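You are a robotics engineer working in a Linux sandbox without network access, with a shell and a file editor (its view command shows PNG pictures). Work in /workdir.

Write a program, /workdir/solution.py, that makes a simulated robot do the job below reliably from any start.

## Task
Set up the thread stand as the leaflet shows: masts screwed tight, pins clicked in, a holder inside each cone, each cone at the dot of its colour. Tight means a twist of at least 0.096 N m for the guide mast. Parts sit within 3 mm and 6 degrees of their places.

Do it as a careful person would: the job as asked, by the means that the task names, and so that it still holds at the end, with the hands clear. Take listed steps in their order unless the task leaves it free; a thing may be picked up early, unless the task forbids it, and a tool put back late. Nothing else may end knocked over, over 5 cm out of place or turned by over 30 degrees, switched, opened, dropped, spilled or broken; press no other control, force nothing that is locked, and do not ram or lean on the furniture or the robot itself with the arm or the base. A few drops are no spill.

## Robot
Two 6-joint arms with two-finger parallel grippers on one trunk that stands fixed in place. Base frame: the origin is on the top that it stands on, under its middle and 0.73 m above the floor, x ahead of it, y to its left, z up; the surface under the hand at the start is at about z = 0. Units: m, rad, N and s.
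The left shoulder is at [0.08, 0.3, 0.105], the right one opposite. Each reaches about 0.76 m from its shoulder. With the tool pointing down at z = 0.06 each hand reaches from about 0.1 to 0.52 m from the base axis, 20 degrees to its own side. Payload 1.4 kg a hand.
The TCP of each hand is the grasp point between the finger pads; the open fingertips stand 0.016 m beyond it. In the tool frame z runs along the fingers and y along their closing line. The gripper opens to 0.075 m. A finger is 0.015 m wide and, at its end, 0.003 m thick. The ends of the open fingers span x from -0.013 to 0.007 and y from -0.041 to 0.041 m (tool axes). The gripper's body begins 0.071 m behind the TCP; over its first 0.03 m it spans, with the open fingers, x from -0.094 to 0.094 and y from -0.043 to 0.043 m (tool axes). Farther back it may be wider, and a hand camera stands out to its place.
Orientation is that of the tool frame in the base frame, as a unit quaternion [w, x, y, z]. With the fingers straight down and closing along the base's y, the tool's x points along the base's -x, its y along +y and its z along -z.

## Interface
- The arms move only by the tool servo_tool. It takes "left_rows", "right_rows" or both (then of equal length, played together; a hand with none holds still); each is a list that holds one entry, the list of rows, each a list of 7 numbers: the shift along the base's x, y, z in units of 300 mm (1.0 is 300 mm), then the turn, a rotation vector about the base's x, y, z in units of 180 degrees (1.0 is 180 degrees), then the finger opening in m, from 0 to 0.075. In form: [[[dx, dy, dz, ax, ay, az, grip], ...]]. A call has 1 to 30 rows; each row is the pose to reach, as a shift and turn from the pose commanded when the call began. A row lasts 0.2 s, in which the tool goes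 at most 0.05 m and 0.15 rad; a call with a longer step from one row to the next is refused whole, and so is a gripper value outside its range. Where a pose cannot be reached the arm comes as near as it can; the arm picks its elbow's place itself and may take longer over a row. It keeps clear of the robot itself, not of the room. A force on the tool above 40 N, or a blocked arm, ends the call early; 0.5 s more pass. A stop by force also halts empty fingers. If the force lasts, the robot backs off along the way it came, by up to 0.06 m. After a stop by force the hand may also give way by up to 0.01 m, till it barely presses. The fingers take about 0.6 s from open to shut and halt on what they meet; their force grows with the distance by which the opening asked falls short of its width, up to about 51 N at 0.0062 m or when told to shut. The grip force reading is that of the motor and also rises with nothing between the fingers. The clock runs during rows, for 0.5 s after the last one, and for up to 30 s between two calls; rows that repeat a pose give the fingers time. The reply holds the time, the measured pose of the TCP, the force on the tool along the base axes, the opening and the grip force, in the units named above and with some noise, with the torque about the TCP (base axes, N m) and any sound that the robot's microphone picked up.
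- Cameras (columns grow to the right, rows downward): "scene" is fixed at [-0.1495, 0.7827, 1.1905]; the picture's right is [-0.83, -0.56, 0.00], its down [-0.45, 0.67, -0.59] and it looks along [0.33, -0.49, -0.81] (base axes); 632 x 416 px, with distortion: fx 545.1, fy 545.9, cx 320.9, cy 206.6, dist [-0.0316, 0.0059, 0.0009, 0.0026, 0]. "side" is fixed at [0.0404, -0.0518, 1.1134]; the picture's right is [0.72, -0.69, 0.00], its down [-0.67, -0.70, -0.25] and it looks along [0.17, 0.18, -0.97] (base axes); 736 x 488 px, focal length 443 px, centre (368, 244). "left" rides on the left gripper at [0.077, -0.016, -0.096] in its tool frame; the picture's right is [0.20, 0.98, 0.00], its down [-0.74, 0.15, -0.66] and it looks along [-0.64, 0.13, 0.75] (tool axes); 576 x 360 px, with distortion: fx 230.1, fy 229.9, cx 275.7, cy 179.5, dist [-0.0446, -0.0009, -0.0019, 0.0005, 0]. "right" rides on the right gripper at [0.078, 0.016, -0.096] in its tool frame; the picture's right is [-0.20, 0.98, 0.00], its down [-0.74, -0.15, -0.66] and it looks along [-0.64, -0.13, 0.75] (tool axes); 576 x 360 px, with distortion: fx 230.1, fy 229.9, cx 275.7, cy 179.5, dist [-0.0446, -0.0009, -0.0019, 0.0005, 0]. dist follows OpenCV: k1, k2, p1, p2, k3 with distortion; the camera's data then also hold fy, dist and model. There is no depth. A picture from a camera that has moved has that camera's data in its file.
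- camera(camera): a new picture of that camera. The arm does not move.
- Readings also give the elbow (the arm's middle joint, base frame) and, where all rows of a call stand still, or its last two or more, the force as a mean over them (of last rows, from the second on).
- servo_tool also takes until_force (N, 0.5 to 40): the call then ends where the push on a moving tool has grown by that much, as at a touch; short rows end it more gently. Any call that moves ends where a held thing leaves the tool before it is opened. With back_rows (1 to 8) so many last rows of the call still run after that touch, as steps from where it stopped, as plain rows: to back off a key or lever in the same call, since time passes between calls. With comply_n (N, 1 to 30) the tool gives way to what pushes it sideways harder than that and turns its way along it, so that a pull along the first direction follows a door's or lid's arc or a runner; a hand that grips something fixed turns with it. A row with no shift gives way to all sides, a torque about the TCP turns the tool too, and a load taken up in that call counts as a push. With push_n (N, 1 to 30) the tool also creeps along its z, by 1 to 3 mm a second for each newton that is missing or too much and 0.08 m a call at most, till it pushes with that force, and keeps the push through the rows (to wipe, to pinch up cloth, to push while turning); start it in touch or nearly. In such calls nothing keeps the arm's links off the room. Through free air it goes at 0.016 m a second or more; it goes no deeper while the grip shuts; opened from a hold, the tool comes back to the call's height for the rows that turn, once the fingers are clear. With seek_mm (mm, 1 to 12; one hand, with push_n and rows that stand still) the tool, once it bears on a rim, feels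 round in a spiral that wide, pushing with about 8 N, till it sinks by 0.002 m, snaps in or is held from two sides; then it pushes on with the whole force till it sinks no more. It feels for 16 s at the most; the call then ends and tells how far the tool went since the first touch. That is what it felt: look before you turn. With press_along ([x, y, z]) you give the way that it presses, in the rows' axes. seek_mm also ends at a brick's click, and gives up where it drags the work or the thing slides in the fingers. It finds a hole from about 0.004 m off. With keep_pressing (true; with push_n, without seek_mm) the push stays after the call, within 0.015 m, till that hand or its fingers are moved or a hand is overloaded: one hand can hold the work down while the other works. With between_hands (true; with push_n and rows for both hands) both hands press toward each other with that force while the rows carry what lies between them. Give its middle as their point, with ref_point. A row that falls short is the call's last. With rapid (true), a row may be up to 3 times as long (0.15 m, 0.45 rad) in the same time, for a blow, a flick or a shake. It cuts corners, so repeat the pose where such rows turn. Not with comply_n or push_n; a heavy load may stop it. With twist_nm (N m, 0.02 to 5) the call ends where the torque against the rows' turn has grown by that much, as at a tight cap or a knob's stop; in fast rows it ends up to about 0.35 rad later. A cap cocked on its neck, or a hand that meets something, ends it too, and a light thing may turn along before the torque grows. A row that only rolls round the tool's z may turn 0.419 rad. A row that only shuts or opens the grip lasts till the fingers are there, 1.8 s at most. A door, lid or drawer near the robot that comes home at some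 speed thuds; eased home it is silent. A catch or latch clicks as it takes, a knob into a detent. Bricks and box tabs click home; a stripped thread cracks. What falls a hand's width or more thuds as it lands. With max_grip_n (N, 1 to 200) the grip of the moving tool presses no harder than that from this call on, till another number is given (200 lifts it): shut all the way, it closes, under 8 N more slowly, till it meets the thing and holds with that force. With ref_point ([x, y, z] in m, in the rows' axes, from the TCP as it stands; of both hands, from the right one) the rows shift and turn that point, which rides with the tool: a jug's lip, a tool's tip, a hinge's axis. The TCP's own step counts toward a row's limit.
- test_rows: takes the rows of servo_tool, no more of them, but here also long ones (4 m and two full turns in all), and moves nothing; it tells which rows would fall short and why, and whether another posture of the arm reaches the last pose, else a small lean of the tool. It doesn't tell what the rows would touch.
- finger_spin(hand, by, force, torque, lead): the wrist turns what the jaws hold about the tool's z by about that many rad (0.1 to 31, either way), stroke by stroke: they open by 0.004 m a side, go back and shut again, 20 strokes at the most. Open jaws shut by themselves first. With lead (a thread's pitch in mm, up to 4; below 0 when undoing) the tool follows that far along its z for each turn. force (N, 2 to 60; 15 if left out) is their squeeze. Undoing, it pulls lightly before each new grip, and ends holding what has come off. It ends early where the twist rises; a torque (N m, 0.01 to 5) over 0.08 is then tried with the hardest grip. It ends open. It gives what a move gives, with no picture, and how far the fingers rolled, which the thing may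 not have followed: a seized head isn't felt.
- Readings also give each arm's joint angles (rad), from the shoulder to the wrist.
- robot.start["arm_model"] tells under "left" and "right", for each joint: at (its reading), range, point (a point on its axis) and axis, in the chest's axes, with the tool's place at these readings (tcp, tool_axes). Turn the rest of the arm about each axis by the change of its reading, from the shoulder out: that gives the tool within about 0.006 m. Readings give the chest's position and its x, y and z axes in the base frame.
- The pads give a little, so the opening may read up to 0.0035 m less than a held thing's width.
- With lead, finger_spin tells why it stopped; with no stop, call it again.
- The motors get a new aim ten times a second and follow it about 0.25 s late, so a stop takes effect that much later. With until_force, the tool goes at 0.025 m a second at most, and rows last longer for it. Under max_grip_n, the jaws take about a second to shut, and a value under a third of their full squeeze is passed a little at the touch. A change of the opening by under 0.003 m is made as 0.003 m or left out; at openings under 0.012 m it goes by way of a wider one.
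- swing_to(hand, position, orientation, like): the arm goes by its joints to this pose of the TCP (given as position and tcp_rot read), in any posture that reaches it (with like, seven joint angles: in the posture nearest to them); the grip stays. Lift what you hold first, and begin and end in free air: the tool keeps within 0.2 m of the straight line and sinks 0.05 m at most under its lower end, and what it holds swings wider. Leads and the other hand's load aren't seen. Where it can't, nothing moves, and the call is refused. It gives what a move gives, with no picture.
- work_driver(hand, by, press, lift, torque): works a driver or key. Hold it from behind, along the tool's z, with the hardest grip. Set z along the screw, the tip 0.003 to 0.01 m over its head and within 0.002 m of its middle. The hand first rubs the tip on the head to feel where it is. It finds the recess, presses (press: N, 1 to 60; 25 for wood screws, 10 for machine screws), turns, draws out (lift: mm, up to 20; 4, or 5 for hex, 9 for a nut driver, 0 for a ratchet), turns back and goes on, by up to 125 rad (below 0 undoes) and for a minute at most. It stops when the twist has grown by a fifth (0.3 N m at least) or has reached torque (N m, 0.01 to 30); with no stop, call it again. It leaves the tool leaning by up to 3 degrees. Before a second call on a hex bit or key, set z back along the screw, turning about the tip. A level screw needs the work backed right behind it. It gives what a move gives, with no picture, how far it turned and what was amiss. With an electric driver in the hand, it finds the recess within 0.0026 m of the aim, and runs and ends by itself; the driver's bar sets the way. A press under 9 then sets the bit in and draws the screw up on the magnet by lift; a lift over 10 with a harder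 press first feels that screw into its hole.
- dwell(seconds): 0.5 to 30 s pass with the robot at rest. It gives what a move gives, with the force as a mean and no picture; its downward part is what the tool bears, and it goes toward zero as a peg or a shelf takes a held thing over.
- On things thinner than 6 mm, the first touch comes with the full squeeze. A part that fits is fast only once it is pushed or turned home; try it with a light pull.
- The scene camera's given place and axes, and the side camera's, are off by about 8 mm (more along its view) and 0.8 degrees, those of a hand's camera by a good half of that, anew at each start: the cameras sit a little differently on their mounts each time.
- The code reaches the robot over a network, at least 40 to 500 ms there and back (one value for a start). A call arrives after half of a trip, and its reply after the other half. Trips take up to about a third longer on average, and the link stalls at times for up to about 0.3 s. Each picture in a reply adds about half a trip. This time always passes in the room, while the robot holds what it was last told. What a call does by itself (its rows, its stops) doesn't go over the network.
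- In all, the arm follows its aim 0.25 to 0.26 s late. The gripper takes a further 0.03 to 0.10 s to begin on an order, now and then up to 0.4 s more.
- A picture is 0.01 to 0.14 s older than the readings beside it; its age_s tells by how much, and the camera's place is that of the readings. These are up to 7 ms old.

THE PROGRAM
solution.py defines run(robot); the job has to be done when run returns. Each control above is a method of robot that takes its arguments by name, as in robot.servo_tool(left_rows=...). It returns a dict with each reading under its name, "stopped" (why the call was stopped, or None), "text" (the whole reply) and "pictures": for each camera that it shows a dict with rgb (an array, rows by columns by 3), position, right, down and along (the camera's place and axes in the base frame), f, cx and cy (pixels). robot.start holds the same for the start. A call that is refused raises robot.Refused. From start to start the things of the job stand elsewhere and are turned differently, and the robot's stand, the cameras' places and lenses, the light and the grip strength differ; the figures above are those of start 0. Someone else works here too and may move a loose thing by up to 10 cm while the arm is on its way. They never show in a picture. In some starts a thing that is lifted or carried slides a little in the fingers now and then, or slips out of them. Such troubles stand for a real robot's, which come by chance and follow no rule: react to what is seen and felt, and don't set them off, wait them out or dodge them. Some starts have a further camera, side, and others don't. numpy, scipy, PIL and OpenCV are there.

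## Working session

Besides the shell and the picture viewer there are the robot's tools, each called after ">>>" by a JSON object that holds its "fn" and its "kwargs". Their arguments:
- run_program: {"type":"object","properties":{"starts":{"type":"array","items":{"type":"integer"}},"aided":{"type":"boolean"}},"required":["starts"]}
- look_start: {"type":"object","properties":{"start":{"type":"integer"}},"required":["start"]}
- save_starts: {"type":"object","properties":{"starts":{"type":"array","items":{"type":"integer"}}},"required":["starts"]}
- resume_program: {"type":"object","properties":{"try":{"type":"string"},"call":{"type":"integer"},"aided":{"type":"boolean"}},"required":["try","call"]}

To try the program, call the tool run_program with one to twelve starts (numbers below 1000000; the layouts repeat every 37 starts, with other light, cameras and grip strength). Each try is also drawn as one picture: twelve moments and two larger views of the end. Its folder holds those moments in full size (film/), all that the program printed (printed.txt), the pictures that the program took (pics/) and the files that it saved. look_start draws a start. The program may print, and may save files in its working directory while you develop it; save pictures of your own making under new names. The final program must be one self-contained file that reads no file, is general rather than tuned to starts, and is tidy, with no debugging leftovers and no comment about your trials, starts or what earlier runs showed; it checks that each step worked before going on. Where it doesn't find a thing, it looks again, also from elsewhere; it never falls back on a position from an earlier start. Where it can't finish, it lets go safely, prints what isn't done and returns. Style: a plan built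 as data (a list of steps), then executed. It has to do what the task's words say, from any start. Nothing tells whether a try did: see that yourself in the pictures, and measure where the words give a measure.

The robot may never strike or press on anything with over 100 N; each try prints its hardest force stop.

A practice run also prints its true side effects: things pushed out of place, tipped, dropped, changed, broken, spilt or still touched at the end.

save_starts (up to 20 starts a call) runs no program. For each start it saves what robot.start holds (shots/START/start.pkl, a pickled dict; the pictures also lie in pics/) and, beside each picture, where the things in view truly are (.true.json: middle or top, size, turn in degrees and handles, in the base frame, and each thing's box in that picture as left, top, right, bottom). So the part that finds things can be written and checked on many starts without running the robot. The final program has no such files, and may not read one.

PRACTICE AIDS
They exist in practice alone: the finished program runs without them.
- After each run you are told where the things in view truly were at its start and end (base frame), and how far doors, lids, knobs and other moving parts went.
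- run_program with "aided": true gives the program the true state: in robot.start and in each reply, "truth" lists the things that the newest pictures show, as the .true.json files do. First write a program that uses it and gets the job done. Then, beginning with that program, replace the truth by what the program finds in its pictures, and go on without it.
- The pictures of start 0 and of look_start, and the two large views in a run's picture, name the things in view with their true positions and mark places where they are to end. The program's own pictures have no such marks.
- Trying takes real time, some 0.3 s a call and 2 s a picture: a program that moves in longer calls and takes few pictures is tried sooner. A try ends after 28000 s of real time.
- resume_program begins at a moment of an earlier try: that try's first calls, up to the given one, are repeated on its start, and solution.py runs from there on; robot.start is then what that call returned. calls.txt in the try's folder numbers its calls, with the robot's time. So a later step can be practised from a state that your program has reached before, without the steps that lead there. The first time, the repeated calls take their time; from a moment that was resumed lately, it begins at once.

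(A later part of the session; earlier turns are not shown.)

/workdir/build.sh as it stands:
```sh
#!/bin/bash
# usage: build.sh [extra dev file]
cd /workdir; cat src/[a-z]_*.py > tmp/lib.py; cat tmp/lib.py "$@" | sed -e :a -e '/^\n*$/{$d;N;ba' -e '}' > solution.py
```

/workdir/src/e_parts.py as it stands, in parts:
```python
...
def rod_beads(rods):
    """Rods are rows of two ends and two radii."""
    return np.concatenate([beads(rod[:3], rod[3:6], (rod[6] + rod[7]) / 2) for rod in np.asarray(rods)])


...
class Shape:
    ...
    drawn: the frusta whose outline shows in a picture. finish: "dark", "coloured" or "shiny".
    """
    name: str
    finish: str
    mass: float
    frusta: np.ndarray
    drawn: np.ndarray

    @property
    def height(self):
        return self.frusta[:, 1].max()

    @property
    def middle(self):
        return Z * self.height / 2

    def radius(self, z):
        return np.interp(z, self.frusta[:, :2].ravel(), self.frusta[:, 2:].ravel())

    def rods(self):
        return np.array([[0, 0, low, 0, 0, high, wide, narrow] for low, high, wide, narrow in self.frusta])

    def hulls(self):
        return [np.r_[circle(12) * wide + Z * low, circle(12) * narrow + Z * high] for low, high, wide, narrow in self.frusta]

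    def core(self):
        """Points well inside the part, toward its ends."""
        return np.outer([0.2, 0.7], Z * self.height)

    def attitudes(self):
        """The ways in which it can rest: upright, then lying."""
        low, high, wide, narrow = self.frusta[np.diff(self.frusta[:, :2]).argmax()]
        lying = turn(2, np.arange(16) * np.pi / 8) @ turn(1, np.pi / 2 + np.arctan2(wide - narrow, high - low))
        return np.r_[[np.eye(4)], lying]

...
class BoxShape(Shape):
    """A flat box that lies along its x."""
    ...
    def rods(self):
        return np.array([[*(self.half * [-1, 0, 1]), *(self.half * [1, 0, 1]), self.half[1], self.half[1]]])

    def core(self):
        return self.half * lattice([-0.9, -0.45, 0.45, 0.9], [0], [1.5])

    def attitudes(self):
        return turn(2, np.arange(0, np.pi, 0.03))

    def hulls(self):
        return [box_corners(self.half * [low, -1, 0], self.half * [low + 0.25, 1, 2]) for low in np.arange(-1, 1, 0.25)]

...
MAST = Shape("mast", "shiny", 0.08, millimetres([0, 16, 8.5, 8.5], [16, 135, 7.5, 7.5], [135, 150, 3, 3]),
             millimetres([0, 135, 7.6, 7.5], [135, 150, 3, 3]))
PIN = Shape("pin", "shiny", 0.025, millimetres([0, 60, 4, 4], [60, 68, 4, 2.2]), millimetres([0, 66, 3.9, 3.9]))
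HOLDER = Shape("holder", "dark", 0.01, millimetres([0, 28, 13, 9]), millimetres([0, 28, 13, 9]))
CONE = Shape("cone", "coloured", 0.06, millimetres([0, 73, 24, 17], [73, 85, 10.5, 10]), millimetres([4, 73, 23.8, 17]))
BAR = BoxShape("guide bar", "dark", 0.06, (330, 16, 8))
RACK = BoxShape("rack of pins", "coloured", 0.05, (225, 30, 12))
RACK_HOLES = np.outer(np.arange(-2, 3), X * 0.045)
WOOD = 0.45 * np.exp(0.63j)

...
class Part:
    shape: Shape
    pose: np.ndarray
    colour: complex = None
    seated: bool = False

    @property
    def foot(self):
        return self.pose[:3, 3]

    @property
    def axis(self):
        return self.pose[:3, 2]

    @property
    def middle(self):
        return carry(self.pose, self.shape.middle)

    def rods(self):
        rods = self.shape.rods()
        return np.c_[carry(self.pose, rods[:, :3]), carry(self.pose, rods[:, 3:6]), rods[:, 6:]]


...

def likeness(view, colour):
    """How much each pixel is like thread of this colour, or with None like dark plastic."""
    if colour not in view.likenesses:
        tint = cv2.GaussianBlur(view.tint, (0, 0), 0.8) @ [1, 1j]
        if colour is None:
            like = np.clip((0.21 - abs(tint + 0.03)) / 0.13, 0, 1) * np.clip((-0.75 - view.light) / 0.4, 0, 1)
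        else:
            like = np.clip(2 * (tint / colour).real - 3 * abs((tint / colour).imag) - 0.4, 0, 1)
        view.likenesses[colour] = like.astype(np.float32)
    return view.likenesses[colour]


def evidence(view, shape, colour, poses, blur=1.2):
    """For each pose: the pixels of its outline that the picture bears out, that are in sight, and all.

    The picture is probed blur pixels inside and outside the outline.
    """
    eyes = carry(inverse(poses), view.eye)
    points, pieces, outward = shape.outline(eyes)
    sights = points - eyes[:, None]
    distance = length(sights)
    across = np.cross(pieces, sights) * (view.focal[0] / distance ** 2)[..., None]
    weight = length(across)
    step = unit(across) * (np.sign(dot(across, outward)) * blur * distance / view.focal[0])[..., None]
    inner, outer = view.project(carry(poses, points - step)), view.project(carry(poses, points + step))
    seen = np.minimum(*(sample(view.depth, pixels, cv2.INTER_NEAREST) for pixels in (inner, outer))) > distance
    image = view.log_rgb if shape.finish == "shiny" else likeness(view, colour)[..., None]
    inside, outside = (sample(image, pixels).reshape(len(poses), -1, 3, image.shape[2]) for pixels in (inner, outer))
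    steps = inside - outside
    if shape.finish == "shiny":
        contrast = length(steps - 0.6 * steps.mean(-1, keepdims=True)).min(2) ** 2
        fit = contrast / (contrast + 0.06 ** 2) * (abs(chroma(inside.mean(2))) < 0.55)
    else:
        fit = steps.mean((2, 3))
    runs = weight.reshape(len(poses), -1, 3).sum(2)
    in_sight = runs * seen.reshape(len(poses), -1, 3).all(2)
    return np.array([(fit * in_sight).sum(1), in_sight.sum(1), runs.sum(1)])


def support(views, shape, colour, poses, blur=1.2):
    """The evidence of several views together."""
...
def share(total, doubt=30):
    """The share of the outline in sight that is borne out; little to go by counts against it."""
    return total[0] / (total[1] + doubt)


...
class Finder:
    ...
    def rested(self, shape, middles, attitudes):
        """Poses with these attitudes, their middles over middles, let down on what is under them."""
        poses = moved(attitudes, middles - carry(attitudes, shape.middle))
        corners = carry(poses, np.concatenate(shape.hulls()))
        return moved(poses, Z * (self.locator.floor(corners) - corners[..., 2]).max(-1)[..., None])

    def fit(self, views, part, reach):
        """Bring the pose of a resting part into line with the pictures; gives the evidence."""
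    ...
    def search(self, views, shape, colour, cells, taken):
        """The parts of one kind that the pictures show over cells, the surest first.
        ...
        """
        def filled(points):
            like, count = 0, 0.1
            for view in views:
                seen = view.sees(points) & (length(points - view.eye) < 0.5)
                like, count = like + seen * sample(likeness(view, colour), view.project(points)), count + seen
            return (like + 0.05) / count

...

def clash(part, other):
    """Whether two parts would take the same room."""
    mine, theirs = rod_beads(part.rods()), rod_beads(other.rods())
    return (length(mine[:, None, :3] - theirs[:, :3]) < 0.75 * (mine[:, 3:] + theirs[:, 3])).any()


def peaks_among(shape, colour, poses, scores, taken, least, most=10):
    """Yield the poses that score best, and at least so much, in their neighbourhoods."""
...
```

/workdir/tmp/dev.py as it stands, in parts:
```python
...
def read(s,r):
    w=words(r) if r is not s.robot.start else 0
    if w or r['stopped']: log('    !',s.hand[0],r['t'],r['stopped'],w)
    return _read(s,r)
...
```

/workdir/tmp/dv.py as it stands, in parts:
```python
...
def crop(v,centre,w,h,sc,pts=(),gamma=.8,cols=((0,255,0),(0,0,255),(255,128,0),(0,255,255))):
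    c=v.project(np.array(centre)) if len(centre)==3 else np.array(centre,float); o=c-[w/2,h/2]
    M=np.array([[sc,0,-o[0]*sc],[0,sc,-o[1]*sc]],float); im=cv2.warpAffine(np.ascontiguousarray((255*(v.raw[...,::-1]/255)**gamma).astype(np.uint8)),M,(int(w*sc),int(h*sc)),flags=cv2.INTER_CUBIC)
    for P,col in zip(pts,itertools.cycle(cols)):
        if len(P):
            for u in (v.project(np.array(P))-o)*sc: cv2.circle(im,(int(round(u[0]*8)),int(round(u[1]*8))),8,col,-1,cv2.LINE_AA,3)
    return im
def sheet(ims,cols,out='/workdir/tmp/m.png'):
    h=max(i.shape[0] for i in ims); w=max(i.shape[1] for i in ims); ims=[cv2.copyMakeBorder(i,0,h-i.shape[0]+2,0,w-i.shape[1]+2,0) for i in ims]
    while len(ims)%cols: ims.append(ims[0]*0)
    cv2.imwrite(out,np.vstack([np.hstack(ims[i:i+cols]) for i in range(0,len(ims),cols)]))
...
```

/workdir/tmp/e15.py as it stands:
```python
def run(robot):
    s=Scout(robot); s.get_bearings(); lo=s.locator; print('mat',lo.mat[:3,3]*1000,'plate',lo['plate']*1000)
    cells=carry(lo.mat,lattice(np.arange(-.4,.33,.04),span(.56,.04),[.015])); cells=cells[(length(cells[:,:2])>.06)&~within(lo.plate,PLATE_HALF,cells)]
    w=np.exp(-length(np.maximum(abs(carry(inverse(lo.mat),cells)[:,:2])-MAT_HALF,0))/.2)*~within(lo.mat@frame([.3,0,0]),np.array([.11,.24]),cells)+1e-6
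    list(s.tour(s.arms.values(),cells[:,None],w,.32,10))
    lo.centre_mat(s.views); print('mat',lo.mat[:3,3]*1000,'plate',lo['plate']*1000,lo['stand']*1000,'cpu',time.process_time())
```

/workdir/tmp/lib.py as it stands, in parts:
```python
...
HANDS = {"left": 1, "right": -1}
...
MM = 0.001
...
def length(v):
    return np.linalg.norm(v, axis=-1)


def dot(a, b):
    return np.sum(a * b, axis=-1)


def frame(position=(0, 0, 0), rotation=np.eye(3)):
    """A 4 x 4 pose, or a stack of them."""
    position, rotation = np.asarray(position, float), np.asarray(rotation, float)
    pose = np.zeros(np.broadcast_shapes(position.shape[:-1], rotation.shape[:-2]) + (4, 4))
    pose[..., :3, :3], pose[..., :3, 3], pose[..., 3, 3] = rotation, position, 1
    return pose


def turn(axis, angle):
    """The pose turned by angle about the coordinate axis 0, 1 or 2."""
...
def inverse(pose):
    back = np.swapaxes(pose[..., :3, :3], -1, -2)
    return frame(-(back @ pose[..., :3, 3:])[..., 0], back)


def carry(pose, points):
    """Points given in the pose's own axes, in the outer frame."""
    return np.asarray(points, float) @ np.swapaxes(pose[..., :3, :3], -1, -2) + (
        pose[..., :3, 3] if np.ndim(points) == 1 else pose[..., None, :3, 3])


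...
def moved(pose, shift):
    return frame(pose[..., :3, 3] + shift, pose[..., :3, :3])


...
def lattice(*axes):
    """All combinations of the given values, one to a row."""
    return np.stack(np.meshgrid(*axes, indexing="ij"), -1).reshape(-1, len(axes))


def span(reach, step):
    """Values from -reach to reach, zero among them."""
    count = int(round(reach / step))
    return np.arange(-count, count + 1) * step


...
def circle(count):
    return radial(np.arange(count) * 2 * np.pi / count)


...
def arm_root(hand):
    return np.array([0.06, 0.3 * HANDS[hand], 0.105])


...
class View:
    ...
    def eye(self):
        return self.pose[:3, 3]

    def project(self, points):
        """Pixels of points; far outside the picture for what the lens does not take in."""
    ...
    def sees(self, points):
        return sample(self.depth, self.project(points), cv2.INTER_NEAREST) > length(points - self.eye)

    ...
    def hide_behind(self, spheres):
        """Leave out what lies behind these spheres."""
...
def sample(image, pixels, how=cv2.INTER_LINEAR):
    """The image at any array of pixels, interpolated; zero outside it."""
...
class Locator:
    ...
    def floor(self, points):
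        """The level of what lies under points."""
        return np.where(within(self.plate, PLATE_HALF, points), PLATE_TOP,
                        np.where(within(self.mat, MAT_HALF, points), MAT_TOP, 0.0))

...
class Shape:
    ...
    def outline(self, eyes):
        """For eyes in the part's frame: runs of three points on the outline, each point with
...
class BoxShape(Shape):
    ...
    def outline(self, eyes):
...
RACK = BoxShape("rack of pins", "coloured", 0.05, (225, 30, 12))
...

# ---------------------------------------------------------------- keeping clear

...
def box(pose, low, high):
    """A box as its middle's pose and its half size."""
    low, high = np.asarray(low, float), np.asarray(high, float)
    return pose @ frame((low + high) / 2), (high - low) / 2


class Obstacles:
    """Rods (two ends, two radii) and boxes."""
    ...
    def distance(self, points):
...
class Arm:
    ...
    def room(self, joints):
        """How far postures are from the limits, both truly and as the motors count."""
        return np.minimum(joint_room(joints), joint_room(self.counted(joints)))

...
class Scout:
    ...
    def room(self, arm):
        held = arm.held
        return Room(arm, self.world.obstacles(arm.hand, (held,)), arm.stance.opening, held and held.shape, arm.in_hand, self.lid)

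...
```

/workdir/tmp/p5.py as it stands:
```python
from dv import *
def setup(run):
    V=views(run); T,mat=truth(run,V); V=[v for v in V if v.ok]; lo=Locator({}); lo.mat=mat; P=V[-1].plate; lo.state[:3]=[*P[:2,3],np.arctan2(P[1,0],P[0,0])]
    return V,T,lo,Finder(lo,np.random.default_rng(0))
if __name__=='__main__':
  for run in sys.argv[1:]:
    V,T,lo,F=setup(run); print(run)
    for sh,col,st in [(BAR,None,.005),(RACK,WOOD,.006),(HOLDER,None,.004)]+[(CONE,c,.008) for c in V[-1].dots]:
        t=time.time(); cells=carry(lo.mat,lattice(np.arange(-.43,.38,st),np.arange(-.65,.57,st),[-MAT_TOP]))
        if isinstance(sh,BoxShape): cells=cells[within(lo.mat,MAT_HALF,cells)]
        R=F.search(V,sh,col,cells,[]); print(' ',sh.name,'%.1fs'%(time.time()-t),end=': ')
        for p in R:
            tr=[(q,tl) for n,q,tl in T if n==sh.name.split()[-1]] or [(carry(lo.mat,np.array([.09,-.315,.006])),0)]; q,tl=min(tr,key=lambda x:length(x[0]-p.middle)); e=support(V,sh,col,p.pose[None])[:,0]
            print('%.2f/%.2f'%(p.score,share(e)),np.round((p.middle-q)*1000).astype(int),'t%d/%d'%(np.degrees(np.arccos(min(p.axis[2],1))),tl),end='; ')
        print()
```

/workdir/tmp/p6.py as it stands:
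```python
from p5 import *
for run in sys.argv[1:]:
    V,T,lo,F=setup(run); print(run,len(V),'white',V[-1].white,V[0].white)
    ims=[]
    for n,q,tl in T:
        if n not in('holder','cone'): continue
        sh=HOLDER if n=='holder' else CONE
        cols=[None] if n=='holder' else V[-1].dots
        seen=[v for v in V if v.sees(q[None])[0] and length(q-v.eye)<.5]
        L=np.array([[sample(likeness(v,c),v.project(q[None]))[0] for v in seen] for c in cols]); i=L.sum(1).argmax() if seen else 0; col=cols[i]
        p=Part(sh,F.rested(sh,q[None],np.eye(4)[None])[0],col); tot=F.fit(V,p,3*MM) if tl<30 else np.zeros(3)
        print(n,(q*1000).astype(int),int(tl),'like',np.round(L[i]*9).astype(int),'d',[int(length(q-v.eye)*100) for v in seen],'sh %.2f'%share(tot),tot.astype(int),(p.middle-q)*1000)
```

View /workdir/tmp/m.png

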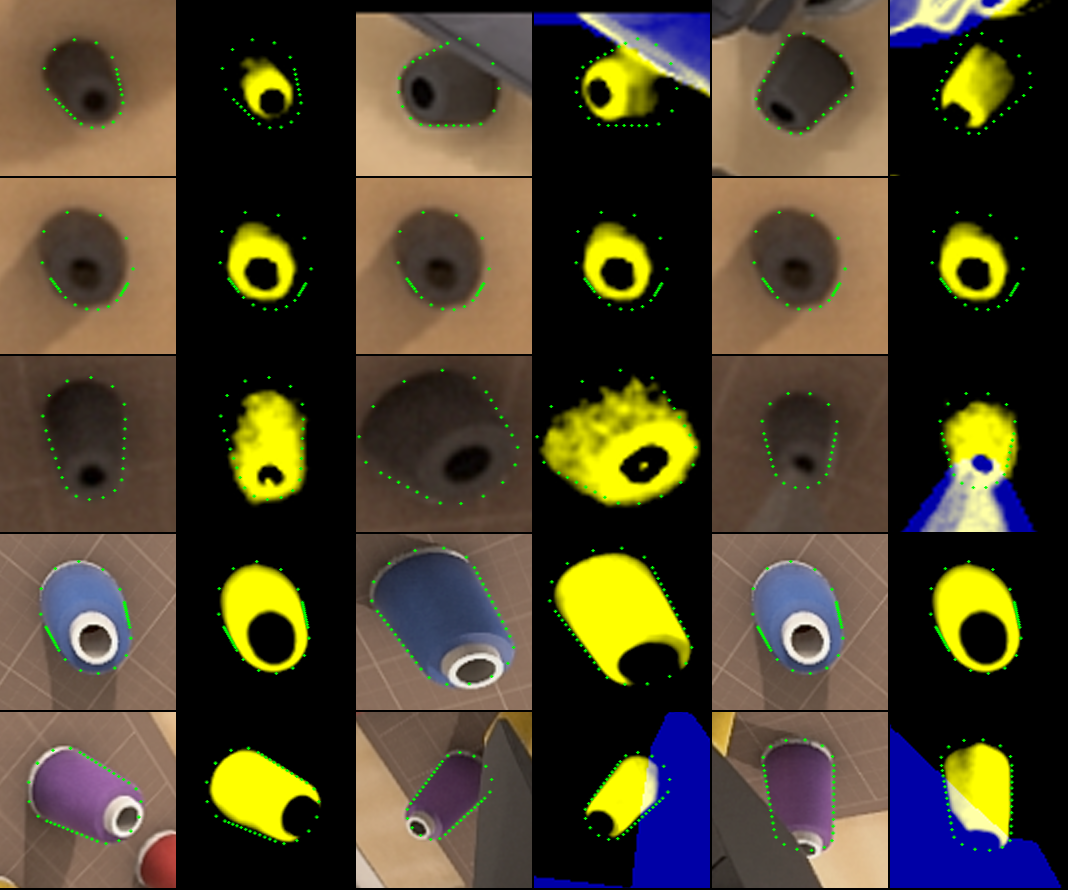

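```bash
cd /workdir/tmp; cat > p8.py <<'E'
from p5 import *
for run in sys.argv[1:]:
    V,T,lo,F=setup(run); print(run,'dots',[(round(abs(c),2),int(np.degrees(np.angle(c)))) for c in V[-1].dots])
    def stat(name,pts):
        o=[]
        for v in V:
            k=v.sees(pts)&(length(pts-v.eye)<.45)
            if k.sum()>2: px=v.project(pts[k]); o.append([*np.median(sample(v.tint,px),0),np.median(sample(v.light,px))])
        o=np.array(o); 
        if len(o): t=o[:,:2]@[1,1j]; print(' ',name,len(o),'sat',np.round(np.percentile(abs(t),[10,50,90])*100).astype(int),'hue',np.degrees(np.percentile(np.angle(t),[10,50,90])).astype(int),'light',np.percentile(o[:,2],[10,50,90]).round(2)*100)
    stat('rack',carry(lo.mat,lattice([.079,.101],np.arange(-.41,-.21,.01),[.012])))
    stat('mat',carry(lo.mat,lattice([.04,.13],np.arange(-.41,-.21,.01),[0])))
    stat('table',carry(lo.mat,lattice([-.2,-.22],np.arange(-.1,.1,.01),[-.009])))
    stat('bar',carry(lo.mat,lattice([.054,.066],np.arange(-.14,.14,.01),[.016])))
    for n,q,tl in T[:5]: stat('holder',q+circle(12)*.007-Z*.002)
V,T,lo,F=setup(sys.argv[1]); q=carry(lo.mat,np.array([.09,-.315,.012])); seen=sorted([v for v in V if v.sees(q[None])[0]],key=lambda v:length(q-v.eye))[:3]
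P=lo.mat@frame([.09,-.315,0])@turn(2,np.pi/2)
ims=[crop(v,q,220,150,1.7,[carry(P,RACK.outline(carry(inverse(P[None]),v.eye))[0][0])]) for v in seen]
q=carry(lo.mat,np.array([.125,.07,.07])); seen=sorted([v for v in V if v.sees(q[None])[0]],key=lambda v:length(q-v.eye))[:3]
ims+=[crop(v,q,220,150,1.7,[]) for v in seen]; sheet(ims,3)
E
python3 p8.py 028_start0 028_start8 028_start19
```

```text
028_start0 dots [(np.float64(0.59), -85), (np.float64(0.98), -1), (np.float64(0.85), -141), (np.float64(0.49), 137), (np.float64(0.99), 51)]
  rack 4 sat [40 41 42] hue [34 35 36] light [-77. -70. -66.]
  mat 5 sat [21 21 22] hue [21 21 23] light [-114. -114. -108.]
  table 10 sat [29 32 34] hue [36 38 39] light [-66. -30. -20.]
  bar 13 sat [3 4 6] hue [-107  -68  -19] light [-155. -137. -119.]
  holder 7 sat [4 5 5] hue [-89 -80 -51] light [-187. -173. -136.]
  holder 5 sat [5 5 6] hue [-102  -80  -62] light [-186. -172. -150.]
  holder 2 sat [6 6 6] hue [-19 -10  -1] light [-190. -189. -189.]
  holder 6 sat [4 5 7] hue [-106 -102  -89] light [-180. -159. -144.]
  holder 4 sat [4 5 6] hue [-105  -99  -87] light [-181. -170. -147.]
028_start8 dots [(np.float64(0.55), -85), (np.float64(0.94), 0), (np.float64(0.85), -141), (np.float64(0.53), 138), (np.float64(1.2), 52)]
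  rack 6 sat [40 41 47] hue [35 36 36] light [-86. -78. -69.]
  mat 6 sat [20 22 23] hue [21 23 24] light [-125. -119. -105.]
  table 11 sat [30 32 33] hue [37 38 39] light [-66. -55. -46.]
  bar 12 sat [2 4 6] hue [-108  -94  -56] light [-143. -135. -125.]
  holder 4 sat [4 6 7] hue [-8  1 13] light [-181. -171. -152.]
  holder 4 sat [3 3 4] hue [-69 -59 -36] light [-200. -193. -186.]
  holder 3 sat [2 3 5] hue [-54 -47  -7] light [-208. -191. -190.]
  holder 5 sat [4 6 6] hue [-130 -119  -90] light [-208. -197. -157.]
  holder 3 sat [4 5 5] hue [-104 -102  -49] light [-212. -205. -200.]
028_start19 dots [(np.float64(0.6), -84), (np.float64(0.99), 0), (np.float64(0.84), -141), (np.float64(0.5), 137), (np.float64(1.16), 52)]
  rack 8 sat [38 41 46] hue [34 36 37] light [-78. -61. -51.]
  mat 10 sat [22 23 26] hue [20 22 24] light [-124. -102.  -97.]
  table 8 sat [28 31 33] hue [36 37 38] light [-42. -35. -22.]
  bar 16 sat [3 4 5] hue [-69 -40 -17] light [-133. -126. -116.]
  holder 3 sat [ 9  9 11] hue [12 12 16] light [-172. -170. -157.]
  holder 2 sat [6 6 7] hue [-6 -4 -2] light [-176. -171. -166.]
  holder 1 sat [6 6 6] hue [-1 -1 -1] light [-137. -137. -137.]
  holder 6 sat [4 4 6] hue [-61 -37 -21] light [-181. -173. -170.]
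  holder 3 sat [4 4 5] hue [-73 -72 -51] light [-179. -176. -159.]
```

View /workdir/tmp/m.png

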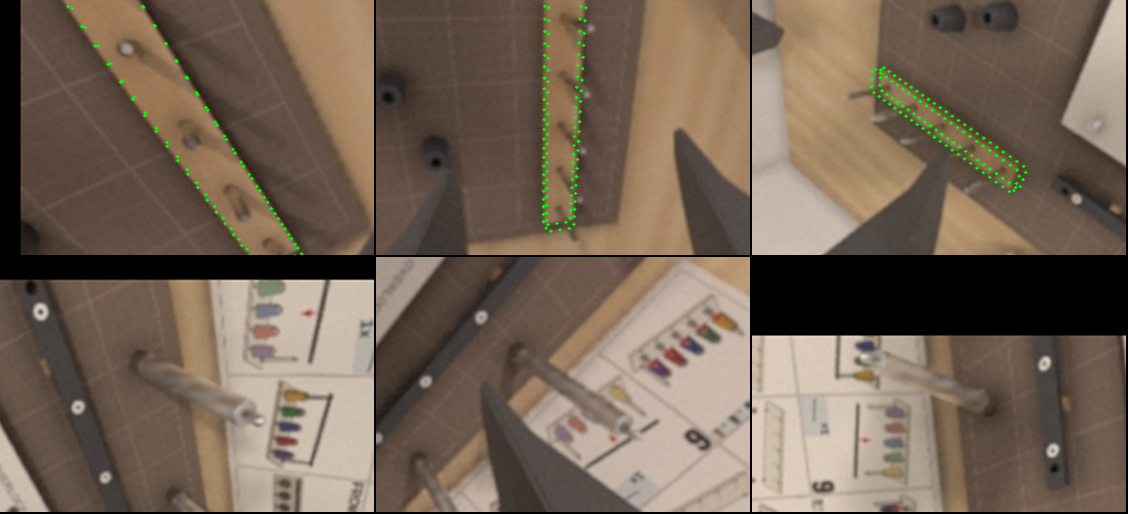

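```bash
cd /workdir; python3 - <<'E'
import re
s=open('src/e_parts.py').read()
a=s.index('def likeness('); b=s.index('def evidence(')
s=s[:a]+'''def likeness(view, colour):
    """How much each pixel is like this colour, or with None like dark plastic: from about 0 to 1."""
    if colour not in view.likenesses:
        tint = cv2.GaussianBlur(view.tint, (0, 0), 0.7) @ [1, 1j]
        if colour is None:
            away = np.hypot(abs(tint + 0.02j) / 0.22, np.maximum(view.light + 1.3, 0) / 0.8)
        else:
            away = np.hypot(np.maximum(1 - (tint / colour).real, 0), 1.5 * (tint / colour).imag) * max(1, 0.7 / abs(colour) - 0.3)
        view.likenesses[colour] = (1 - np.minimum(away, 1.15)).astype(np.float32)
    return view.likenesses[colour]


'''+s[b:]
s=s.replace("fit = steps.mean((2, 3))","fit = np.tanh(steps / 0.25).mean((2, 3))")
s=s.replace("WOOD = 0.45 * np.exp(0.63j)","WOOD = 0.42 * np.exp(0.63j)")
open('src/e_parts.py','w').write(s)
E
./build.sh tmp/dev.py tmp/e15.py; cd tmp; python3 p6.py 028_start0 028_start8 028_start19 | cut -c1-150
```

```text
028_start0 20 white [195.4 178.6 160. ] [195.4 178.6 160. ]
holder [ 177 -174   23] 0 like [7 8 7 0 8 7] d [33, 30, 33, 28, 38, 34] sh 0.84 [296 324 666] [1.5 0.6 0. ]
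holder [ 194 -248   23] 0 like [7 8 8] d [32, 43, 35] sh 0.79 [204 228 585] [ 1.5 -0.4  0. ]
holder [ 130 -381   18] 24 like [8 7] d [43, 33] sh 0.47 [ 67 113 161] [-1.2 -0.9 -4. ]
holder [ 261 -237   23] 0 like [8 8 7 8 7 8 7] d [49, 44, 38, 37, 34, 37, 33] sh 0.82 [268 296 576] [1.2 0.9 0. ]
holder [ 287 -293   23] 0 like [7 7 7 7] d [49, 42, 38, 34] sh 0.77 [176 200 504] [-0.7 -0.2  0. ]
cone [417 296  52] 0 like [9 9 9 1] d [45, 43, 37, 30] sh 0.68 [ 419  584 1284] [-1.6 -1.3 -0.5]
cone [266 475  52] 0 like [7 9 8] d [45, 31, 34] sh 0.56 [215 352 713] [ 0.2  0.6 -0.1]
cone [218 310  52] 0 like [ 4  9  9  9 -1  9  9] d [49, 35, 33, 40, 28, 42, 39] sh 0.76 [ 680  865 1197] [ 1.   1.7 -0.5]
cone [549 397  20] 95 like [9 9 8] d [35, 46, 35] sh 0.00 [0 0 0] [ 0.   0.  22.5]
cone [331 325  52] 0 like [ 8  8  9  8 -1  9  8  8] d [41, 48, 39, 38, 26, 30, 49, 33] sh 0.86 [ 719  804 1281] [ 0.4  1.  -0.5]
028_start8 19 white [217.3 198.  175.9] [217.3 198.  175.9]
holder [  85 -112   14] 0 like [7 7 2] d [40, 42, 33] sh 0.45 [ 84 158 288] [ 0.1 -0.9  0. ]
holder [ 234 -127   23] 0 like [9 8 8] d [46, 29, 45] sh 0.80 [189 206 588] [ 1.4 -1.6  0. ]
holder [ 191 -225   23] 0 like [8 5 8] d [32, 33, 39] sh 0.81 [171 182 303] [ 0.5 -0.4  0. ]
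holder [308 -69  23] 0 like [8 6 5 6 9 7] d [38, 46, 34, 30, 35, 30] sh 0.85 [352 383 588] [-0.4  0.1  0. ]
holder [ 307 -198   23] 0 like [8 8 5 7] d [46, 33, 32, 30] sh 0.83 [211 226 349] [1.  1.5 0. ]
cone [457 406  52] 0 like [9 9 9 9 9 9 1 9] d [47, 46, 43, 47, 35, 43, 27, 44] sh 0.75 [ 632  814 1014] [ 1.5  0.8 -0.5]
cone [238 572  52] 0 like [8 8] d [49, 33] sh 0.72 [230 290 629] [-0.4  0.4 -0.5]
cone [274 490  52] 0 like [9 9 7 9 9] d [42, 32, 31, 32, 30] sh 0.84 [ 586  670 1095] [-0.3  1.1 -0.5]
cone [412 691  20] 95 like [8] d [48] sh 0.00 [0 0 0] [ 0.   0.  22.5]
cone [356 542  52] 0 like [9 9 9] d [39, 35, 36] sh 0.80 [323 374 717] [ 3.8  2.7 -0.5]
028_start19 20 white [207.  188.7 166. ] [207.  188.7 166. ]
holder [ 47 -99  14] 0 like [5 6 7] d [42, 34, 38] sh 0.35 [ 65 158 398] [-1.7 -0.1  0. ]
holder [ 170 -166   23] 0 like [2 8 8 8 8 8] d [48, 48, 49, 39, 35, 45] sh 0.69 [235 313 677] [-0.3 -2.2  0. ]
holder [ -30 -131   14] 0 like [-1] d [32] sh 0.28 [ 24  57 165] [ 0.2 -3.2  0. ]
holder [ 283 -116   23] 0 like [8 8 8 8 8 7 7 8] d [47, 39, 43, 32, 39, 30, 33, 48] sh 0.65 [303 438 663] [ 1.  -2.7  0. ]
holder [ 273 -198   23] 0 like [8 7 8] d [44, 44, 31] sh 0.76 [151 170 543] [ 2.  -2.7  0. ]
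cone [362 414  52] 0 like [9 9 9 9 9 9] d [45, 48, 31, 49, 32, 31] sh 0.77 [ 594  739 1186] [ 1.4  1.5 -0.5]
cone [195 644  20] 95 like [7] d [37] sh 0.00 [0 0 0] [ 0.   0.  22.5]
cone [218 422  52] 0 like [1 9] d [26, 32] sh 0.75 [ 312  386 1126] [-0.1 -1.9 -0.5]
cone [453 531  52] 0 like [9 8] d [38, 37] sh 0.77 [213 246 472] [ 1.8  1.4 -0.1]
cone [338 507  52] 0 like [9 9 7 7] d [31, 42, 39, 37] sh 0.83 [364 409 840] [ 1.4  2.9 -0.5]
```

```bash
cd /workdir; python3 - <<'E'
s=open('src/e_parts.py').read()
s=s.replace("(1 - np.minimum(away, 1.15)).astype(np.float32)","(1 - np.log2(1 + np.minimum(away, 1.7))).astype(np.float32)")
s=s.replace("np.tanh(steps / 0.25)","np.tanh(steps / 0.4)")
s=s.replace("from about 0 to 1.","1 at the most, about 0 if unlike.")
open('src/e_parts.py','w').write(s)
E
./build.sh tmp/dev.py tmp/e15.py; cd tmp; python3 p6.py 028_start0 028_start8 028_start19 | sed 's/ d \[[^]]*\]//' | cut -c1-150
```

```text
028_start0 20 white [195.4 178.6 160. ] [195.4 178.6 160. ]
holder [ 177 -174   23] 0 like [6 7 7 0 8 7] sh 0.72 [245 309 665] [ 0.8 -0.   0. ]
holder [ 194 -248   23] 0 like [7 8 7] sh 0.68 [167 216 585] [ 0.2 -0.5  0. ]
holder [ 130 -381   18] 24 like [7 7] sh 0.50 [ 73 116 165] [2.  1.4 5. ]
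holder [ 261 -237   23] 0 like [8 7 6 8 6 7 6] sh 0.72 [232 291 576] [ 0.6 -0.3  0. ]
holder [ 287 -293   23] 0 like [6 6 7 6] sh 0.64 [146 200 503] [-0.3 -0.4  0. ]
cone [417 296  52] 0 like [9 9 9 1] sh 0.55 [ 338  584 1284] [-1.7 -1.2 -0.5]
cone [266 475  52] 0 like [7 8 8] sh 0.56 [209 345 713] [ 0.1 -0.1 -0.2]
cone [218 310  52] 0 like [ 4  8  9  9 -2  9  9] sh 0.62 [ 555  865 1197] [ 1.   1.7 -0.5]
cone [549 397  20] 95 like [8 9 8] sh 0.00 [0 0 0] [ 0.   0.  22.5]
cone [331 325  52] 0 like [ 8  8  8  7 -2  9  8  7] sh 0.71 [ 588  804 1281] [ 0.6  1.2 -0.5]
028_start8 19 white [217.3 198.  175.9] [217.3 198.  175.9]
holder [  85 -112   14] 0 like [6 6 1] sh 0.60 [112 158 288] [ 1.5 -0.5  0. ]
holder [ 234 -127   23] 0 like [8 8 8] sh 0.68 [161 206 588] [ 0.9 -1.3  0. ]
holder [ 191 -225   23] 0 like [8 4 7] sh 0.70 [148 182 303] [ 0.  -0.3  0. ]
holder [308 -69  23] 0 like [7 5 5 6 8 7] sh 0.74 [306 383 588] [-0.4 -0.   0. ]
holder [ 307 -198   23] 0 like [7 7 4 7] sh 0.70 [178 226 349] [0.9 1.5 0. ]
cone [457 406  52] 0 like [9 9 8 8 9 9 1 9] sh 0.59 [ 496  814 1013] [ 1.8  1.3 -0.5]
cone [238 572  52] 0 like [8 7] sh 0.59 [177 269 629] [ 0.3  0.4 -0.5]
cone [274 490  52] 0 like [8 8 6 8 9] sh 0.68 [ 478  670 1095] [-0.3  1.2 -0.5]
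cone [412 691  20] 95 like [7] sh 0.00 [0 0 0] [ 0.   0.  22.5]
cone [356 542  52] 0 like [9 9 9] sh 0.69 [281 375 717] [ 3.5  2.1 -0.5]
028_start19 20 white [207.  188.7 166. ] [207.  188.7 166. ]
holder [ 47 -99  14] 0 like [5 6 7] sh 0.45 [ 89 166 397] [-0.5 -2.1  0. ]
holder [ 170 -166   23] 0 like [2 7 8 7 8 7] sh 0.54 [185 313 677] [-0.2 -2.3  0. ]
holder [ -30 -131   14] 0 like [-4] sh 0.42 [ 36  57 165] [-0.1 -2.6  0. ]
holder [ 283 -116   23] 0 like [7 8 7 8 7 6 7 8] sh 0.49 [230 438 710] [ 0.3 -2.7  0. ]
holder [ 273 -198   23] 0 like [8 7 7] sh 0.62 [123 170 543] [ 2.1 -2.9  0. ]
cone [362 414  52] 0 like [9 9 9 9 9 9] sh 0.66 [ 506  732 1186] [ 1.5  1.8 -0.5]
cone [195 644  20] 95 like [7] sh 0.00 [0 0 0] [ 0.   0.  22.5]
cone [218 422  52] 0 like [1 9] sh 0.64 [ 266  386 1126] [-0.1 -1.9 -0.5]
cone [453 531  52] 0 like [9 8] sh 0.65 [178 245 471] [1.8 1.4 0.1]
cone [338 507  52] 0 like [8 9 7 6] sh 0.70 [300 401 840] [ 1.8  2.6 -0.5]
```

```bash
cd /workdir; python3 - <<'E'
s=open('src/e_parts.py').read()
a=s.index("        def filled(points):"); b=s.index("def clash(")
s=s[:a]+'''        images = [cv2.dilate(likeness(view, colour), np.ones((4, 4), np.uint8)) for view in views]

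        def filled(points):
            like, count = 0, 0.1
            for view, image in zip(views, images):
                seen = view.sees(points) & (length(points - view.eye) < 0.5)
                like, count = like + seen * np.maximum(sample(image, view.project(points)), 0), count + seen
            return (like + 0.038) / count

        cells = cells + Z * self.locator.floor(cells)[:, None]
        levels = {shape.height / 2, shape.radius(shape.height / 2)}
        cells = cells[np.max([filled(cells + Z * level) for level in levels], 0) > 0.42]
        if not len(cells):
            return []
        attitudes = shape.attitudes()
        cores = cells[:, None, None] + carry(moved(attitudes, -carry(attitudes, shape.middle) * [1, 1, 0]), shape.core())
        cores[..., 2] -= np.concatenate(shape.hulls()).dot(attitudes[:, 2, :3].T).min(0)[:, None]
        fill = filled(cores).min(2)
        likely = np.argwhere(fill > 0.35)
        likely = likely[self.chance.permutation(len(likely))[:6000]]
        poses = self.rested(shape, cells[likely[:, 0]], attitudes[likely[:, 1]])
        scores = share(support(views, shape, colour, poses, 3)) + 0.05 * (poses[:, 2, 2] > 0.9)
        found = []
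        for part in peaks_among(shape, colour, poses, scores, taken, 0.35):
            part.sureness = share(self.fit(views, part, 3 * MM))
            if part.sureness > 0.33 and not any(clash(part, other) for other in found):
                found.append(part)
        return sorted(found, key=lambda part: -part.sureness)


'''+s[b:]
open('src/e_parts.py','w').write(s)
E
./build.sh tmp/dev.py tmp/e15.py; cd tmp; python3 p5.py 028_start0 028_start8 028_start19
```

```text
028_start0
  guide bar 1.8s: 0.88/0.81 [0 0 0] t0/0; 
  rack of pins 7.1s: 0.66/0.47 [-3  7  0] t0/0; 
  holder 3.2s: 0.80/0.72 [1 0 0] t0/0; 0.84/0.68 [ 0 -1  0] t0/0; 0.83/0.64 [0 0 0] t0/0; 0.62/0.47 [-3 -3 -5] t98/24; 0.73/0.46 [-4  0 -3] t98/0; 0.63/0.44 [113 234  -3] t98/0; 0.64/0.42 [201 285  -3] t98/0; 0.65/0.42 [200 233  -3] t98/0; 0.63/0.42 [114 158  -3] t98/0; 
  cone 0.8s: 0.81/0.71 [1 1 0] t0/0; 
  cone 0.4s: 0.56/0.46 [ 2 -2  0] t95/95; 
  cone 0.8s: 0.77/0.62 [1 2 0] t0/0; 
  cone 0.8s: 0.85/0.56 [0 0 0] t0/0; 
  cone 0.9s: 0.85/0.55 [-2 -1  0] t0/0; 
028_start8
  guide bar 2.6s: 0.85/0.87 [0 0 0] t0/0; 
  rack of pins 6.6s: 0.73/0.52 [0 5 0] t0/0; 
  holder 3.0s: 0.76/0.60 [ 2 -5 -3] t98/0; 0.71/0.56 [ 2 -5 -3] t98/0; 0.68/0.52 [ 2 -1 -3] t98/0; 0.69/0.49 [115 726 -12] t98/0; 0.64/0.48 [100 302  -3] t98/0; 0.69/0.47 [ 5 -2 -3] t97/0; 0.69/0.47 [-2  1 -3] t98/0; 0.67/0.43 [ 99 233  -3] t98/0; 0.65/0.42 [104 371  -3] t98/0; 0.66/0.41 [ 99 165  -3] t98/0; 
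  cone 0.9s: 0.81/0.69 [4 2 0] t0/0; 
  cone 0.5s: 
  cone 0.8s: 0.84/0.68 [0 1 0] t0/0; 
  cone 0.9s: 0.76/0.59 [1 1 0] t0/0; 
  cone 1.2s: 0.88/0.59 [2 1 0] t0/0; 
028_start19
  guide bar 1.9s: 0.82/0.78 [1 0 0] t0/0; 
  rack of pins 8.7s: 0.70/0.42 [ 1 -6  0] t0/0; 
  holder 3.7s: 0.65/0.54 [ 0 -2  0] t0/0; 0.69/0.49 [ 1 -3  0] t0/0; 0.67/0.45 [ 6 -4 -3] t98/0; 0.65/0.44 [ 84 237  -3] t98/0; 0.65/0.44 [ 82 307  -3] t98/0; 0.58/0.39 [ 85 163  -3] t98/0; 0.63/0.38 [ 86 375  -3] t98/0; 
  cone 0.8s: 0.87/0.70 [2 2 0] t0/0; 
  cone 0.7s: 0.71/0.65 [2 2 0] t1/0; 
  cone 0.7s: 0.86/0.64 [ 0 -2  0] t0/0; 
  cone 0.4s: 0.70/0.61 [0 5 0] t95/95; 
  cone 1.1s: 0.83/0.66 [2 2 0] t0/0; 
```

```bash
cd /workdir; python3 - <<'E'
s=open('src/e_parts.py').read()
a=s.index("        cells = cells + Z * self.locator.floor(cells)[:, None]"); b=s.index("# ---------------------------------------------------------------- keeping clear") if "keeping clear" in s else len(s)
s=s[:a]+'''        cells = cells + Z * self.locator.floor(cells)[:, None]
        levels = {shape.height / 2, shape.radius(shape.height / 2)}
        cells = cells[np.max([filled(cells + Z * level) for level in levels], 0) > 0.42]
        families = []
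        for attitudes in shape.attitudes():
            cores = carry(moved(attitudes, -carry(attitudes, shape.middle) * [1, 1, 0]), shape.core())
            cores[..., 2] -= (np.concatenate(shape.hulls()) @ attitudes[:, 2, :3].T).min(0)[:, None]
            likely = np.argwhere(filled(cells[:, None, None] + cores).min(2) > 0.3)
            likely = likely[self.chance.permutation(len(likely))[:5000]]
            families.append(self.rested(shape, cells[likely[:, 0]], attitudes[likely[:, 1]]))
        return self.pick_out(views, shape, colour, families, taken, 3)

    def pick_out(self, views, shape, colour, families, taken, blur):
        """Fit the best poses of each family, and keep those that are borne out and leave each other room."""
        fitted = []
        for poses in families:
            scores = share(support(views, shape, colour, poses, blur))
            middles = carry(poses, shape.middle)
            for _ in range(8):
                if not len(scores) or scores.max() < 0.35:
                    break
                part = Part(shape, poses[scores.argmax()], colour)
                scores[length(middles - part.middle) < max(0.02, shape.height / 3)] = 0
                if not any(clash(part, other) for other in taken):
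                    part.sureness = share(self.fit(views, part, 3 * MM)) + 0.04 * part.upright
                    fitted.append(part)
        found = []
        for part in sorted(fitted, key=lambda part: -part.sureness):
            if part.sureness > 0.35 and not any(clash(part, other) for other in found):
                found.append(part)
        return found


def clash(part, other):
    """Whether two parts would take the same room."""
    mine, theirs = rod_beads(part.rods()), rod_beads(other.rods())
    return (length(mine[:, None, :3] - theirs[:, :3]) < 0.75 * (mine[:, 3:] + theirs[:, 3])).any()


'''+s[b:]
s=s.replace("return np.r_[[np.eye(4)], lying]","return np.eye(4)[None], lying")
s=s.replace("return turn(2, np.arange(0, np.pi, 0.03))","return [turn(2, np.arange(0, np.pi, 0.035))]")
s=s.replace('''    @property
    def middle(self):
        return carry(self.pose, self.shape.middle)
''','''    @property
    def middle(self):
        return carry(self.pose, self.shape.middle)

    @property
    def upright(self):
        return self.axis[2] > 0.8
''')
s=s.replace("    seated: bool = False\n","    seated: bool = False\n    sureness: float = 0.0\n")
open('src/e_parts.py','w').write(s)
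s=open('tmp/p5.py').read()
s=s.replace("R=F.search(V,sh,col,cells,[]);","cells=cells[Obstacles(np.concatenate([p.rods() for p in TK]+[[[0,0,0,0,0,.05,.048,.048]]]),[box(frame(arm_root(h)*[1,1,0]),[-.038,-.102,-.1],[.038,.102,.02]) for h in HANDS]).distance(cells+Z*.015)>.004]; R=F.search(V,sh,col,cells,TK); TK+=R[:5 if sh is HOLDER else 1];").replace("print(run)","print(run); TK=[]").replace("(p.score,share(e))","(p.sureness,share(e))")
open('tmp/p5.py','w').write(s)
E
./build.sh tmp/dev.py tmp/e15.py; cd tmp; python3 p5.py 028_start0 028_start8 028_start19 | grep -v cone
cat > p9.py <<'E'
from p5 import *
R=[setup(r) for r in('028_start0','028_start8','028_start19')]
def sc(size,dy=0):
    sh=BoxShape('r','coloured',0,size); return [round(share(support(V,sh,WOOD,(lo.mat@frame([.09,-.315+dy,0])@turn(2,np.pi/2))[None]))[0],2) for V,T,lo,F in R]
for L in(205,210,215,220,225,230): print(L,*sc((L,30,12)))
for w in(26,28,30,32): print(w,*sc((215,w,12)))
for h in(8,10,12,14): print(h,*sc((215,30,h)))
E
python3 p9.py
```

```text
028_start0
  guide bar 3.4s: 0.85/0.81 [0 0 0] t0/0; 
  rack of pins 5.8s: 0.51/0.47 [-3  7  0] t0/0; 0.35/0.31 [ 86 365   0] t0/0; 
  holder 3.8s: 0.76/0.72 [1 0 0] t0/0; 0.75/0.71 [1 1 0] t0/0; 0.72/0.68 [0 0 0] t0/0; 0.68/0.64 [0 0 0] t0/0; 0.54/0.50 [2 1 5] t0/24; 0.45/0.45 [-77 393 -12] t98/0; 0.40/0.40 [-130  153  -12] t98/0; 
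028_start8
  guide bar 2.7s: 0.91/0.87 [0 0 0] t0/0; 
  rack of pins 4.6s: 0.56/0.52 [-1  5  0] t0/0; 
  holder 2.8s: 0.78/0.74 [0 0 0] t0/0; 0.74/0.70 [0 0 0] t0/0; 0.74/0.70 [1 1 0] t0/0; 0.72/0.68 [ 1 -1  0] t0/0; 0.64/0.60 [ 2 -1  0] t0/0; 0.48/0.48 [110 725 -12] t98/0; 
028_start19
  guide bar 2.9s: 0.82/0.78 [1 0 0] t0/0; 
  rack of pins 6.8s: 0.46/0.42 [ 1 -6  0] t0/0; 
  holder 3.2s: 0.66/0.62 [ 2 -3  0] t0/0; 0.58/0.54 [ 0 -2  0] t0/0; 0.53/0.49 [ 0 -3  0] t0/0; 0.49/0.45 [ 0 -2  0] t0/0; 0.46/0.42 [ 0 -3  0] t0/0; 0.40/0.40 [   1 -326   -3] t98/0; 
205 0.38 0.41 0.39
210 0.44 0.63 0.43
215 0.47 0.66 0.45
220 0.39 0.5 0.36
225 0.29 0.37 0.31
230 0.25 0.37 0.29
26 0.35 0.57 0.33
28 0.38 0.62 0.38
30 0.47 0.66 0.45
32 0.57 0.69 0.52
8 0.43 0.64 0.46
10 0.45 0.63 0.42
12 0.47 0.66 0.45
14 0.46 0.67 0.5
```

```bash
cd /workdir; sed -i 's/(225, 30, 12)/(214, 32, 12)/' src/e_parts.py; ./build.sh tmp/dev.py tmp/e15.py; cd tmp; cat > p10.py <<'E'
from p5 import *
for run in sys.argv[1:]:
    V,T,lo,F=setup(run); t=time.time()
    TK=[Part(BAR,lo.mat@frame([.06,0,.008])@turn(2,np.pi/2)),Part(RACK,lo.mat@frame([.09,-.315,0])@turn(2,np.pi/2))]+[Part(CONE if n=='cone' else HOLDER,frame(q-Z*(.0425 if n=='cone' else .014))) for n,q,tl in T[:10] if tl<30]
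    sp=rod_beads(np.concatenate([p.rods() for p in TK[2:]]))
    for v in V: v.hide_behind(sp)
    cells=carry(lo.mat,lattice(span(.155,.004),span(.43,.004),[0])); cells=cells[Obstacles(np.concatenate([p.rods() for p in TK]),[box(lo.plate,[-.06,-.18,-.1],[.06,.18,0])]).distance(cells+Z*.012)>.012]
    R=F.pick_out(V,MAST,None,[frame(cells)],TK,1.5); print(run,len(cells),'%.1fs'%(time.time()-t),[(round(p.sureness,2),*np.round(carry(inverse(lo.mat),p.foot)[:2]*1000).astype(int).tolist()) for p in R])
    for k in range(5):
        p=Part(PIN,lo.mat@frame([.09+.002,-.225-.045*k+.003,0]),seated=True); e=F.fit(V,p,3*MM); print('  pin',round(share(e),2),e.astype(int),carry(inverse(lo.mat),p.foot)*1000)
E
python3 p10.py 028_start0 028_start8 028_start19 | sed 's/np.float64//g'
```

```text
028_start0 10751 3.9s [((0.73), 124, 70), ((0.64), 126, -69)]
  pin 0.55 [187 307 666] [  91.5 -226.     0. ]
  pin 0.58 [147 223 601] [  89.  -268.6    0. ]
  pin 0.61 [152 222 474] [  90.3 -314.7    0. ]
  pin 0.63 [206 297 424] [  90.6 -359.4    0. ]
  pin 0.56 [121 188 310] [  91.  -405.4    0. ]
028_start8 10807 4.6s [((0.71), 124, -71), ((0.52), 126, 87), ((0.41), -103, -428), ((0.36), 148, -228)]
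  pin 0.53 [166 281 593] [  87.2 -223.8    0. ]
  pin 0.56 [211 347 584] [  89.7 -269.3    0. ]
  pin 0.58 [133 199 468] [  90.1 -314.     0. ]
  pin 0.41 [ 66 131 399] [  86.1 -355.8    0. ]
  pin 0.54 [103 163 269] [  93.1 -404.8    0. ]
028_start19 10776 4.5s [((0.72), 126, 69), ((0.72), 123, -70)]
  pin 0.58 [283 460 753] [  92.5 -226.2    0. ]
  pin 0.54 [179 301 764] [  93.1 -271.8    0. ]
  pin 0.58 [226 361 493] [  93.4 -316.8    0. ]
  pin 0.51 [158 284 367] [  93.9 -362.     0. ]
  pin 0.57 [167 261 305] [  92.4 -408.9    0. ]
```

```bash
cd /workdir
grep -n "choose(\|pick(" tmp/e*.py | cut -c1-260; cat tmp/e10.py | head -30; cat tmp/e12.py | head -30; cat tmp/e13.py | head -30
```

```text
tmp/e11.py:5:        G1,G2=choose(x,h,m,goal(),[.05],range(-40,41,5),.025,.02,.03)
tmp/e11.py:6:        inh=pick(x,h,m,G1,.03,.025)@G1@inverse(G2); a.stance.load=.025; a.load_at=inh[:3,3]/2
tmp/e12.py:6:        G1,G2=choose(x,h,m,goal(),[s],range(-40,41,5),.03,.07,op)
tmp/e12.py:7:        inh=pick(x,h,m,G1,op,.03,max_grip_n=g)@G1@inverse(G2); a.stance.load=m.shape.mass; a.load_at=inh[:3,3]/2
tmp/e13.py:4:        G1,G2=choose(x,h,m,m.pose,[.06],range(-40,41,5),.06,.06,op)
tmp/e13.py:5:        inh=pick(x,h,m,G1,op,.005,max_grip_n=g); out=[]
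tmp/e5.py:4:    G1,G2=choose(x,h,m,goal(),[.09,.105,.12],range(-40,41,5),.03,.025,.04,9)
tmp/e5.py:5:    inh=pick(x,h,m,G1,.04,.03); f=inh[:3,3]
tmp/exp_head.py:78:def choose(x,h,part,goal,heights,leans,lift1,lift2,opening,sweep=None):
tmp/exp_head.py:85:def pick(x,h,part,G,opening,lift,grip=0.,**kw):
def run(robot):
    x=Exp(robot,'/workdir/tmp/s_spin.pkl'); world12(x); h='right'; a=x.arm[h]
    goal=lambda: x.lo.plate@frame(STUDS[0]); z=.099
    T=lambda sp: goal()@grip_pose(z+0*sp,0*sp,rad(sp))
    a.follow(a.solve(T(np.linspace(30,120,16))),grip=.03)
    for n in range(9):
        a.hold(2,0.); z0=a.tool[2,3]; out=[]; p=inverse(goal())@a.tool; z=p[2,3]-.004
        for k in range(6):
            r=a.follow(a.solve(T(np.linspace(120-30*k,90-30*k,6)[1:])),force=-Z*1.5); p=inverse(goal())@a.tool@frame(PAD)
            out.append(f"{r[h+'_moment'][2]:.2f}"); w=words(r)
            if w or r['stopped']: out.append(str(w))
        print(n,' '.join(out),'dz',round((a.tool[2,3]-z0)*1000,1),p[:3,3]*1000,r[h+'_ft_force'],r[h+'_grip_width']); z=.098
        a.glide(a.tool); a.hold(2,.03); a.follow(a.solve(T(np.linspace(-60,120,25)))); a.look(); print('   plate',x.lo['plate']*1000)
    dump()
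def run(robot):
    x=Exp(robot,'/workdir/tmp/s_pins.pkl'); world12(x)
    for k,j in ((0,2),(1,1),(2,0)): x.pins[k].pose=x.lo.plate@frame(HOLES[j]*[1,1,0]-Z*.012)
    for h,m,j,s,op,g,pin in (('right',x.holders[3],2,.017,.045,20,0),('right',x.holders[4],1,.017,.045,20,1),('left',x.cones[0],2,.06,.062,20,0)):
        a=x.arm[h]; goal=lambda: x.lo.plate@frame(HOLES[j]*[1,1,0])
        G1,G2=choose(x,h,m,goal(),[s],range(-40,41,5),.03,.07,op)
        inh=pick(x,h,m,G1,op,.03,max_grip_n=g)@G1@inverse(G2); a.stance.load=m.shape.mass; a.load_at=inh[:3,3]/2
        travel(x,h,a.solve(goal()@frame(Z*.072)@inverse(inh)),m,inh); a.look(x.held)
        if not peck(x,h,inh,goal,.056,capture=.002,depth=.008,sunk=.005): break
        for z in (.03,.012,.006,.002,-.002,-.005):
            a.glide(goal()@frame(Z*z)@inverse(inh),.006); p=prep(x,h,inh,goal,z)
        a.look(x.held); a.glide(a.tool); a.hold(2,op); a.stance.load=0; a.glide(a.tool@frame(-Z*.03)); a.glide(moved(a.tool,Z*.03)); a.look(); print('plate',x.lo['plate']*1000)
        m.pose=goal()
        if j==1: travel(x,'right',a.solve(leaning_tool('right',np.array([.3,-.33,.2]),.35)))
    x.save('/workdir/tmp/s_cone.pkl')
def run(robot):
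    x=Exp(robot,'/workdir/tmp/s_cal2.pkl'); world12(x); h='left'; a=x.arm[h]; op=.062
    for m,g in ((x.cones[0],20),(x.cones[1],20),(x.cones[4],35),(x.cones[3],200)):
        G1,G2=choose(x,h,m,m.pose,[.06],range(-40,41,5),.06,.06,op)
        inh=pick(x,h,m,G1,op,.005,max_grip_n=g); out=[]
        for k in range(8):
            a.glide(m.pose@frame(Z*(.02+.04*(k%2)))@inverse(inh),.02); out.append(a.stance.opening*1000)
        print(g,np.array(out),a.reply[h+'_grasp_force'],(a.aim-a.stance.q)*1000)
        a.glide(m.pose@frame(Z*(out[0]-out[-1])*.005)@inverse(inh),.006); a.hold(2,op); a.glide(a.tool@frame(-Z*.05))
```

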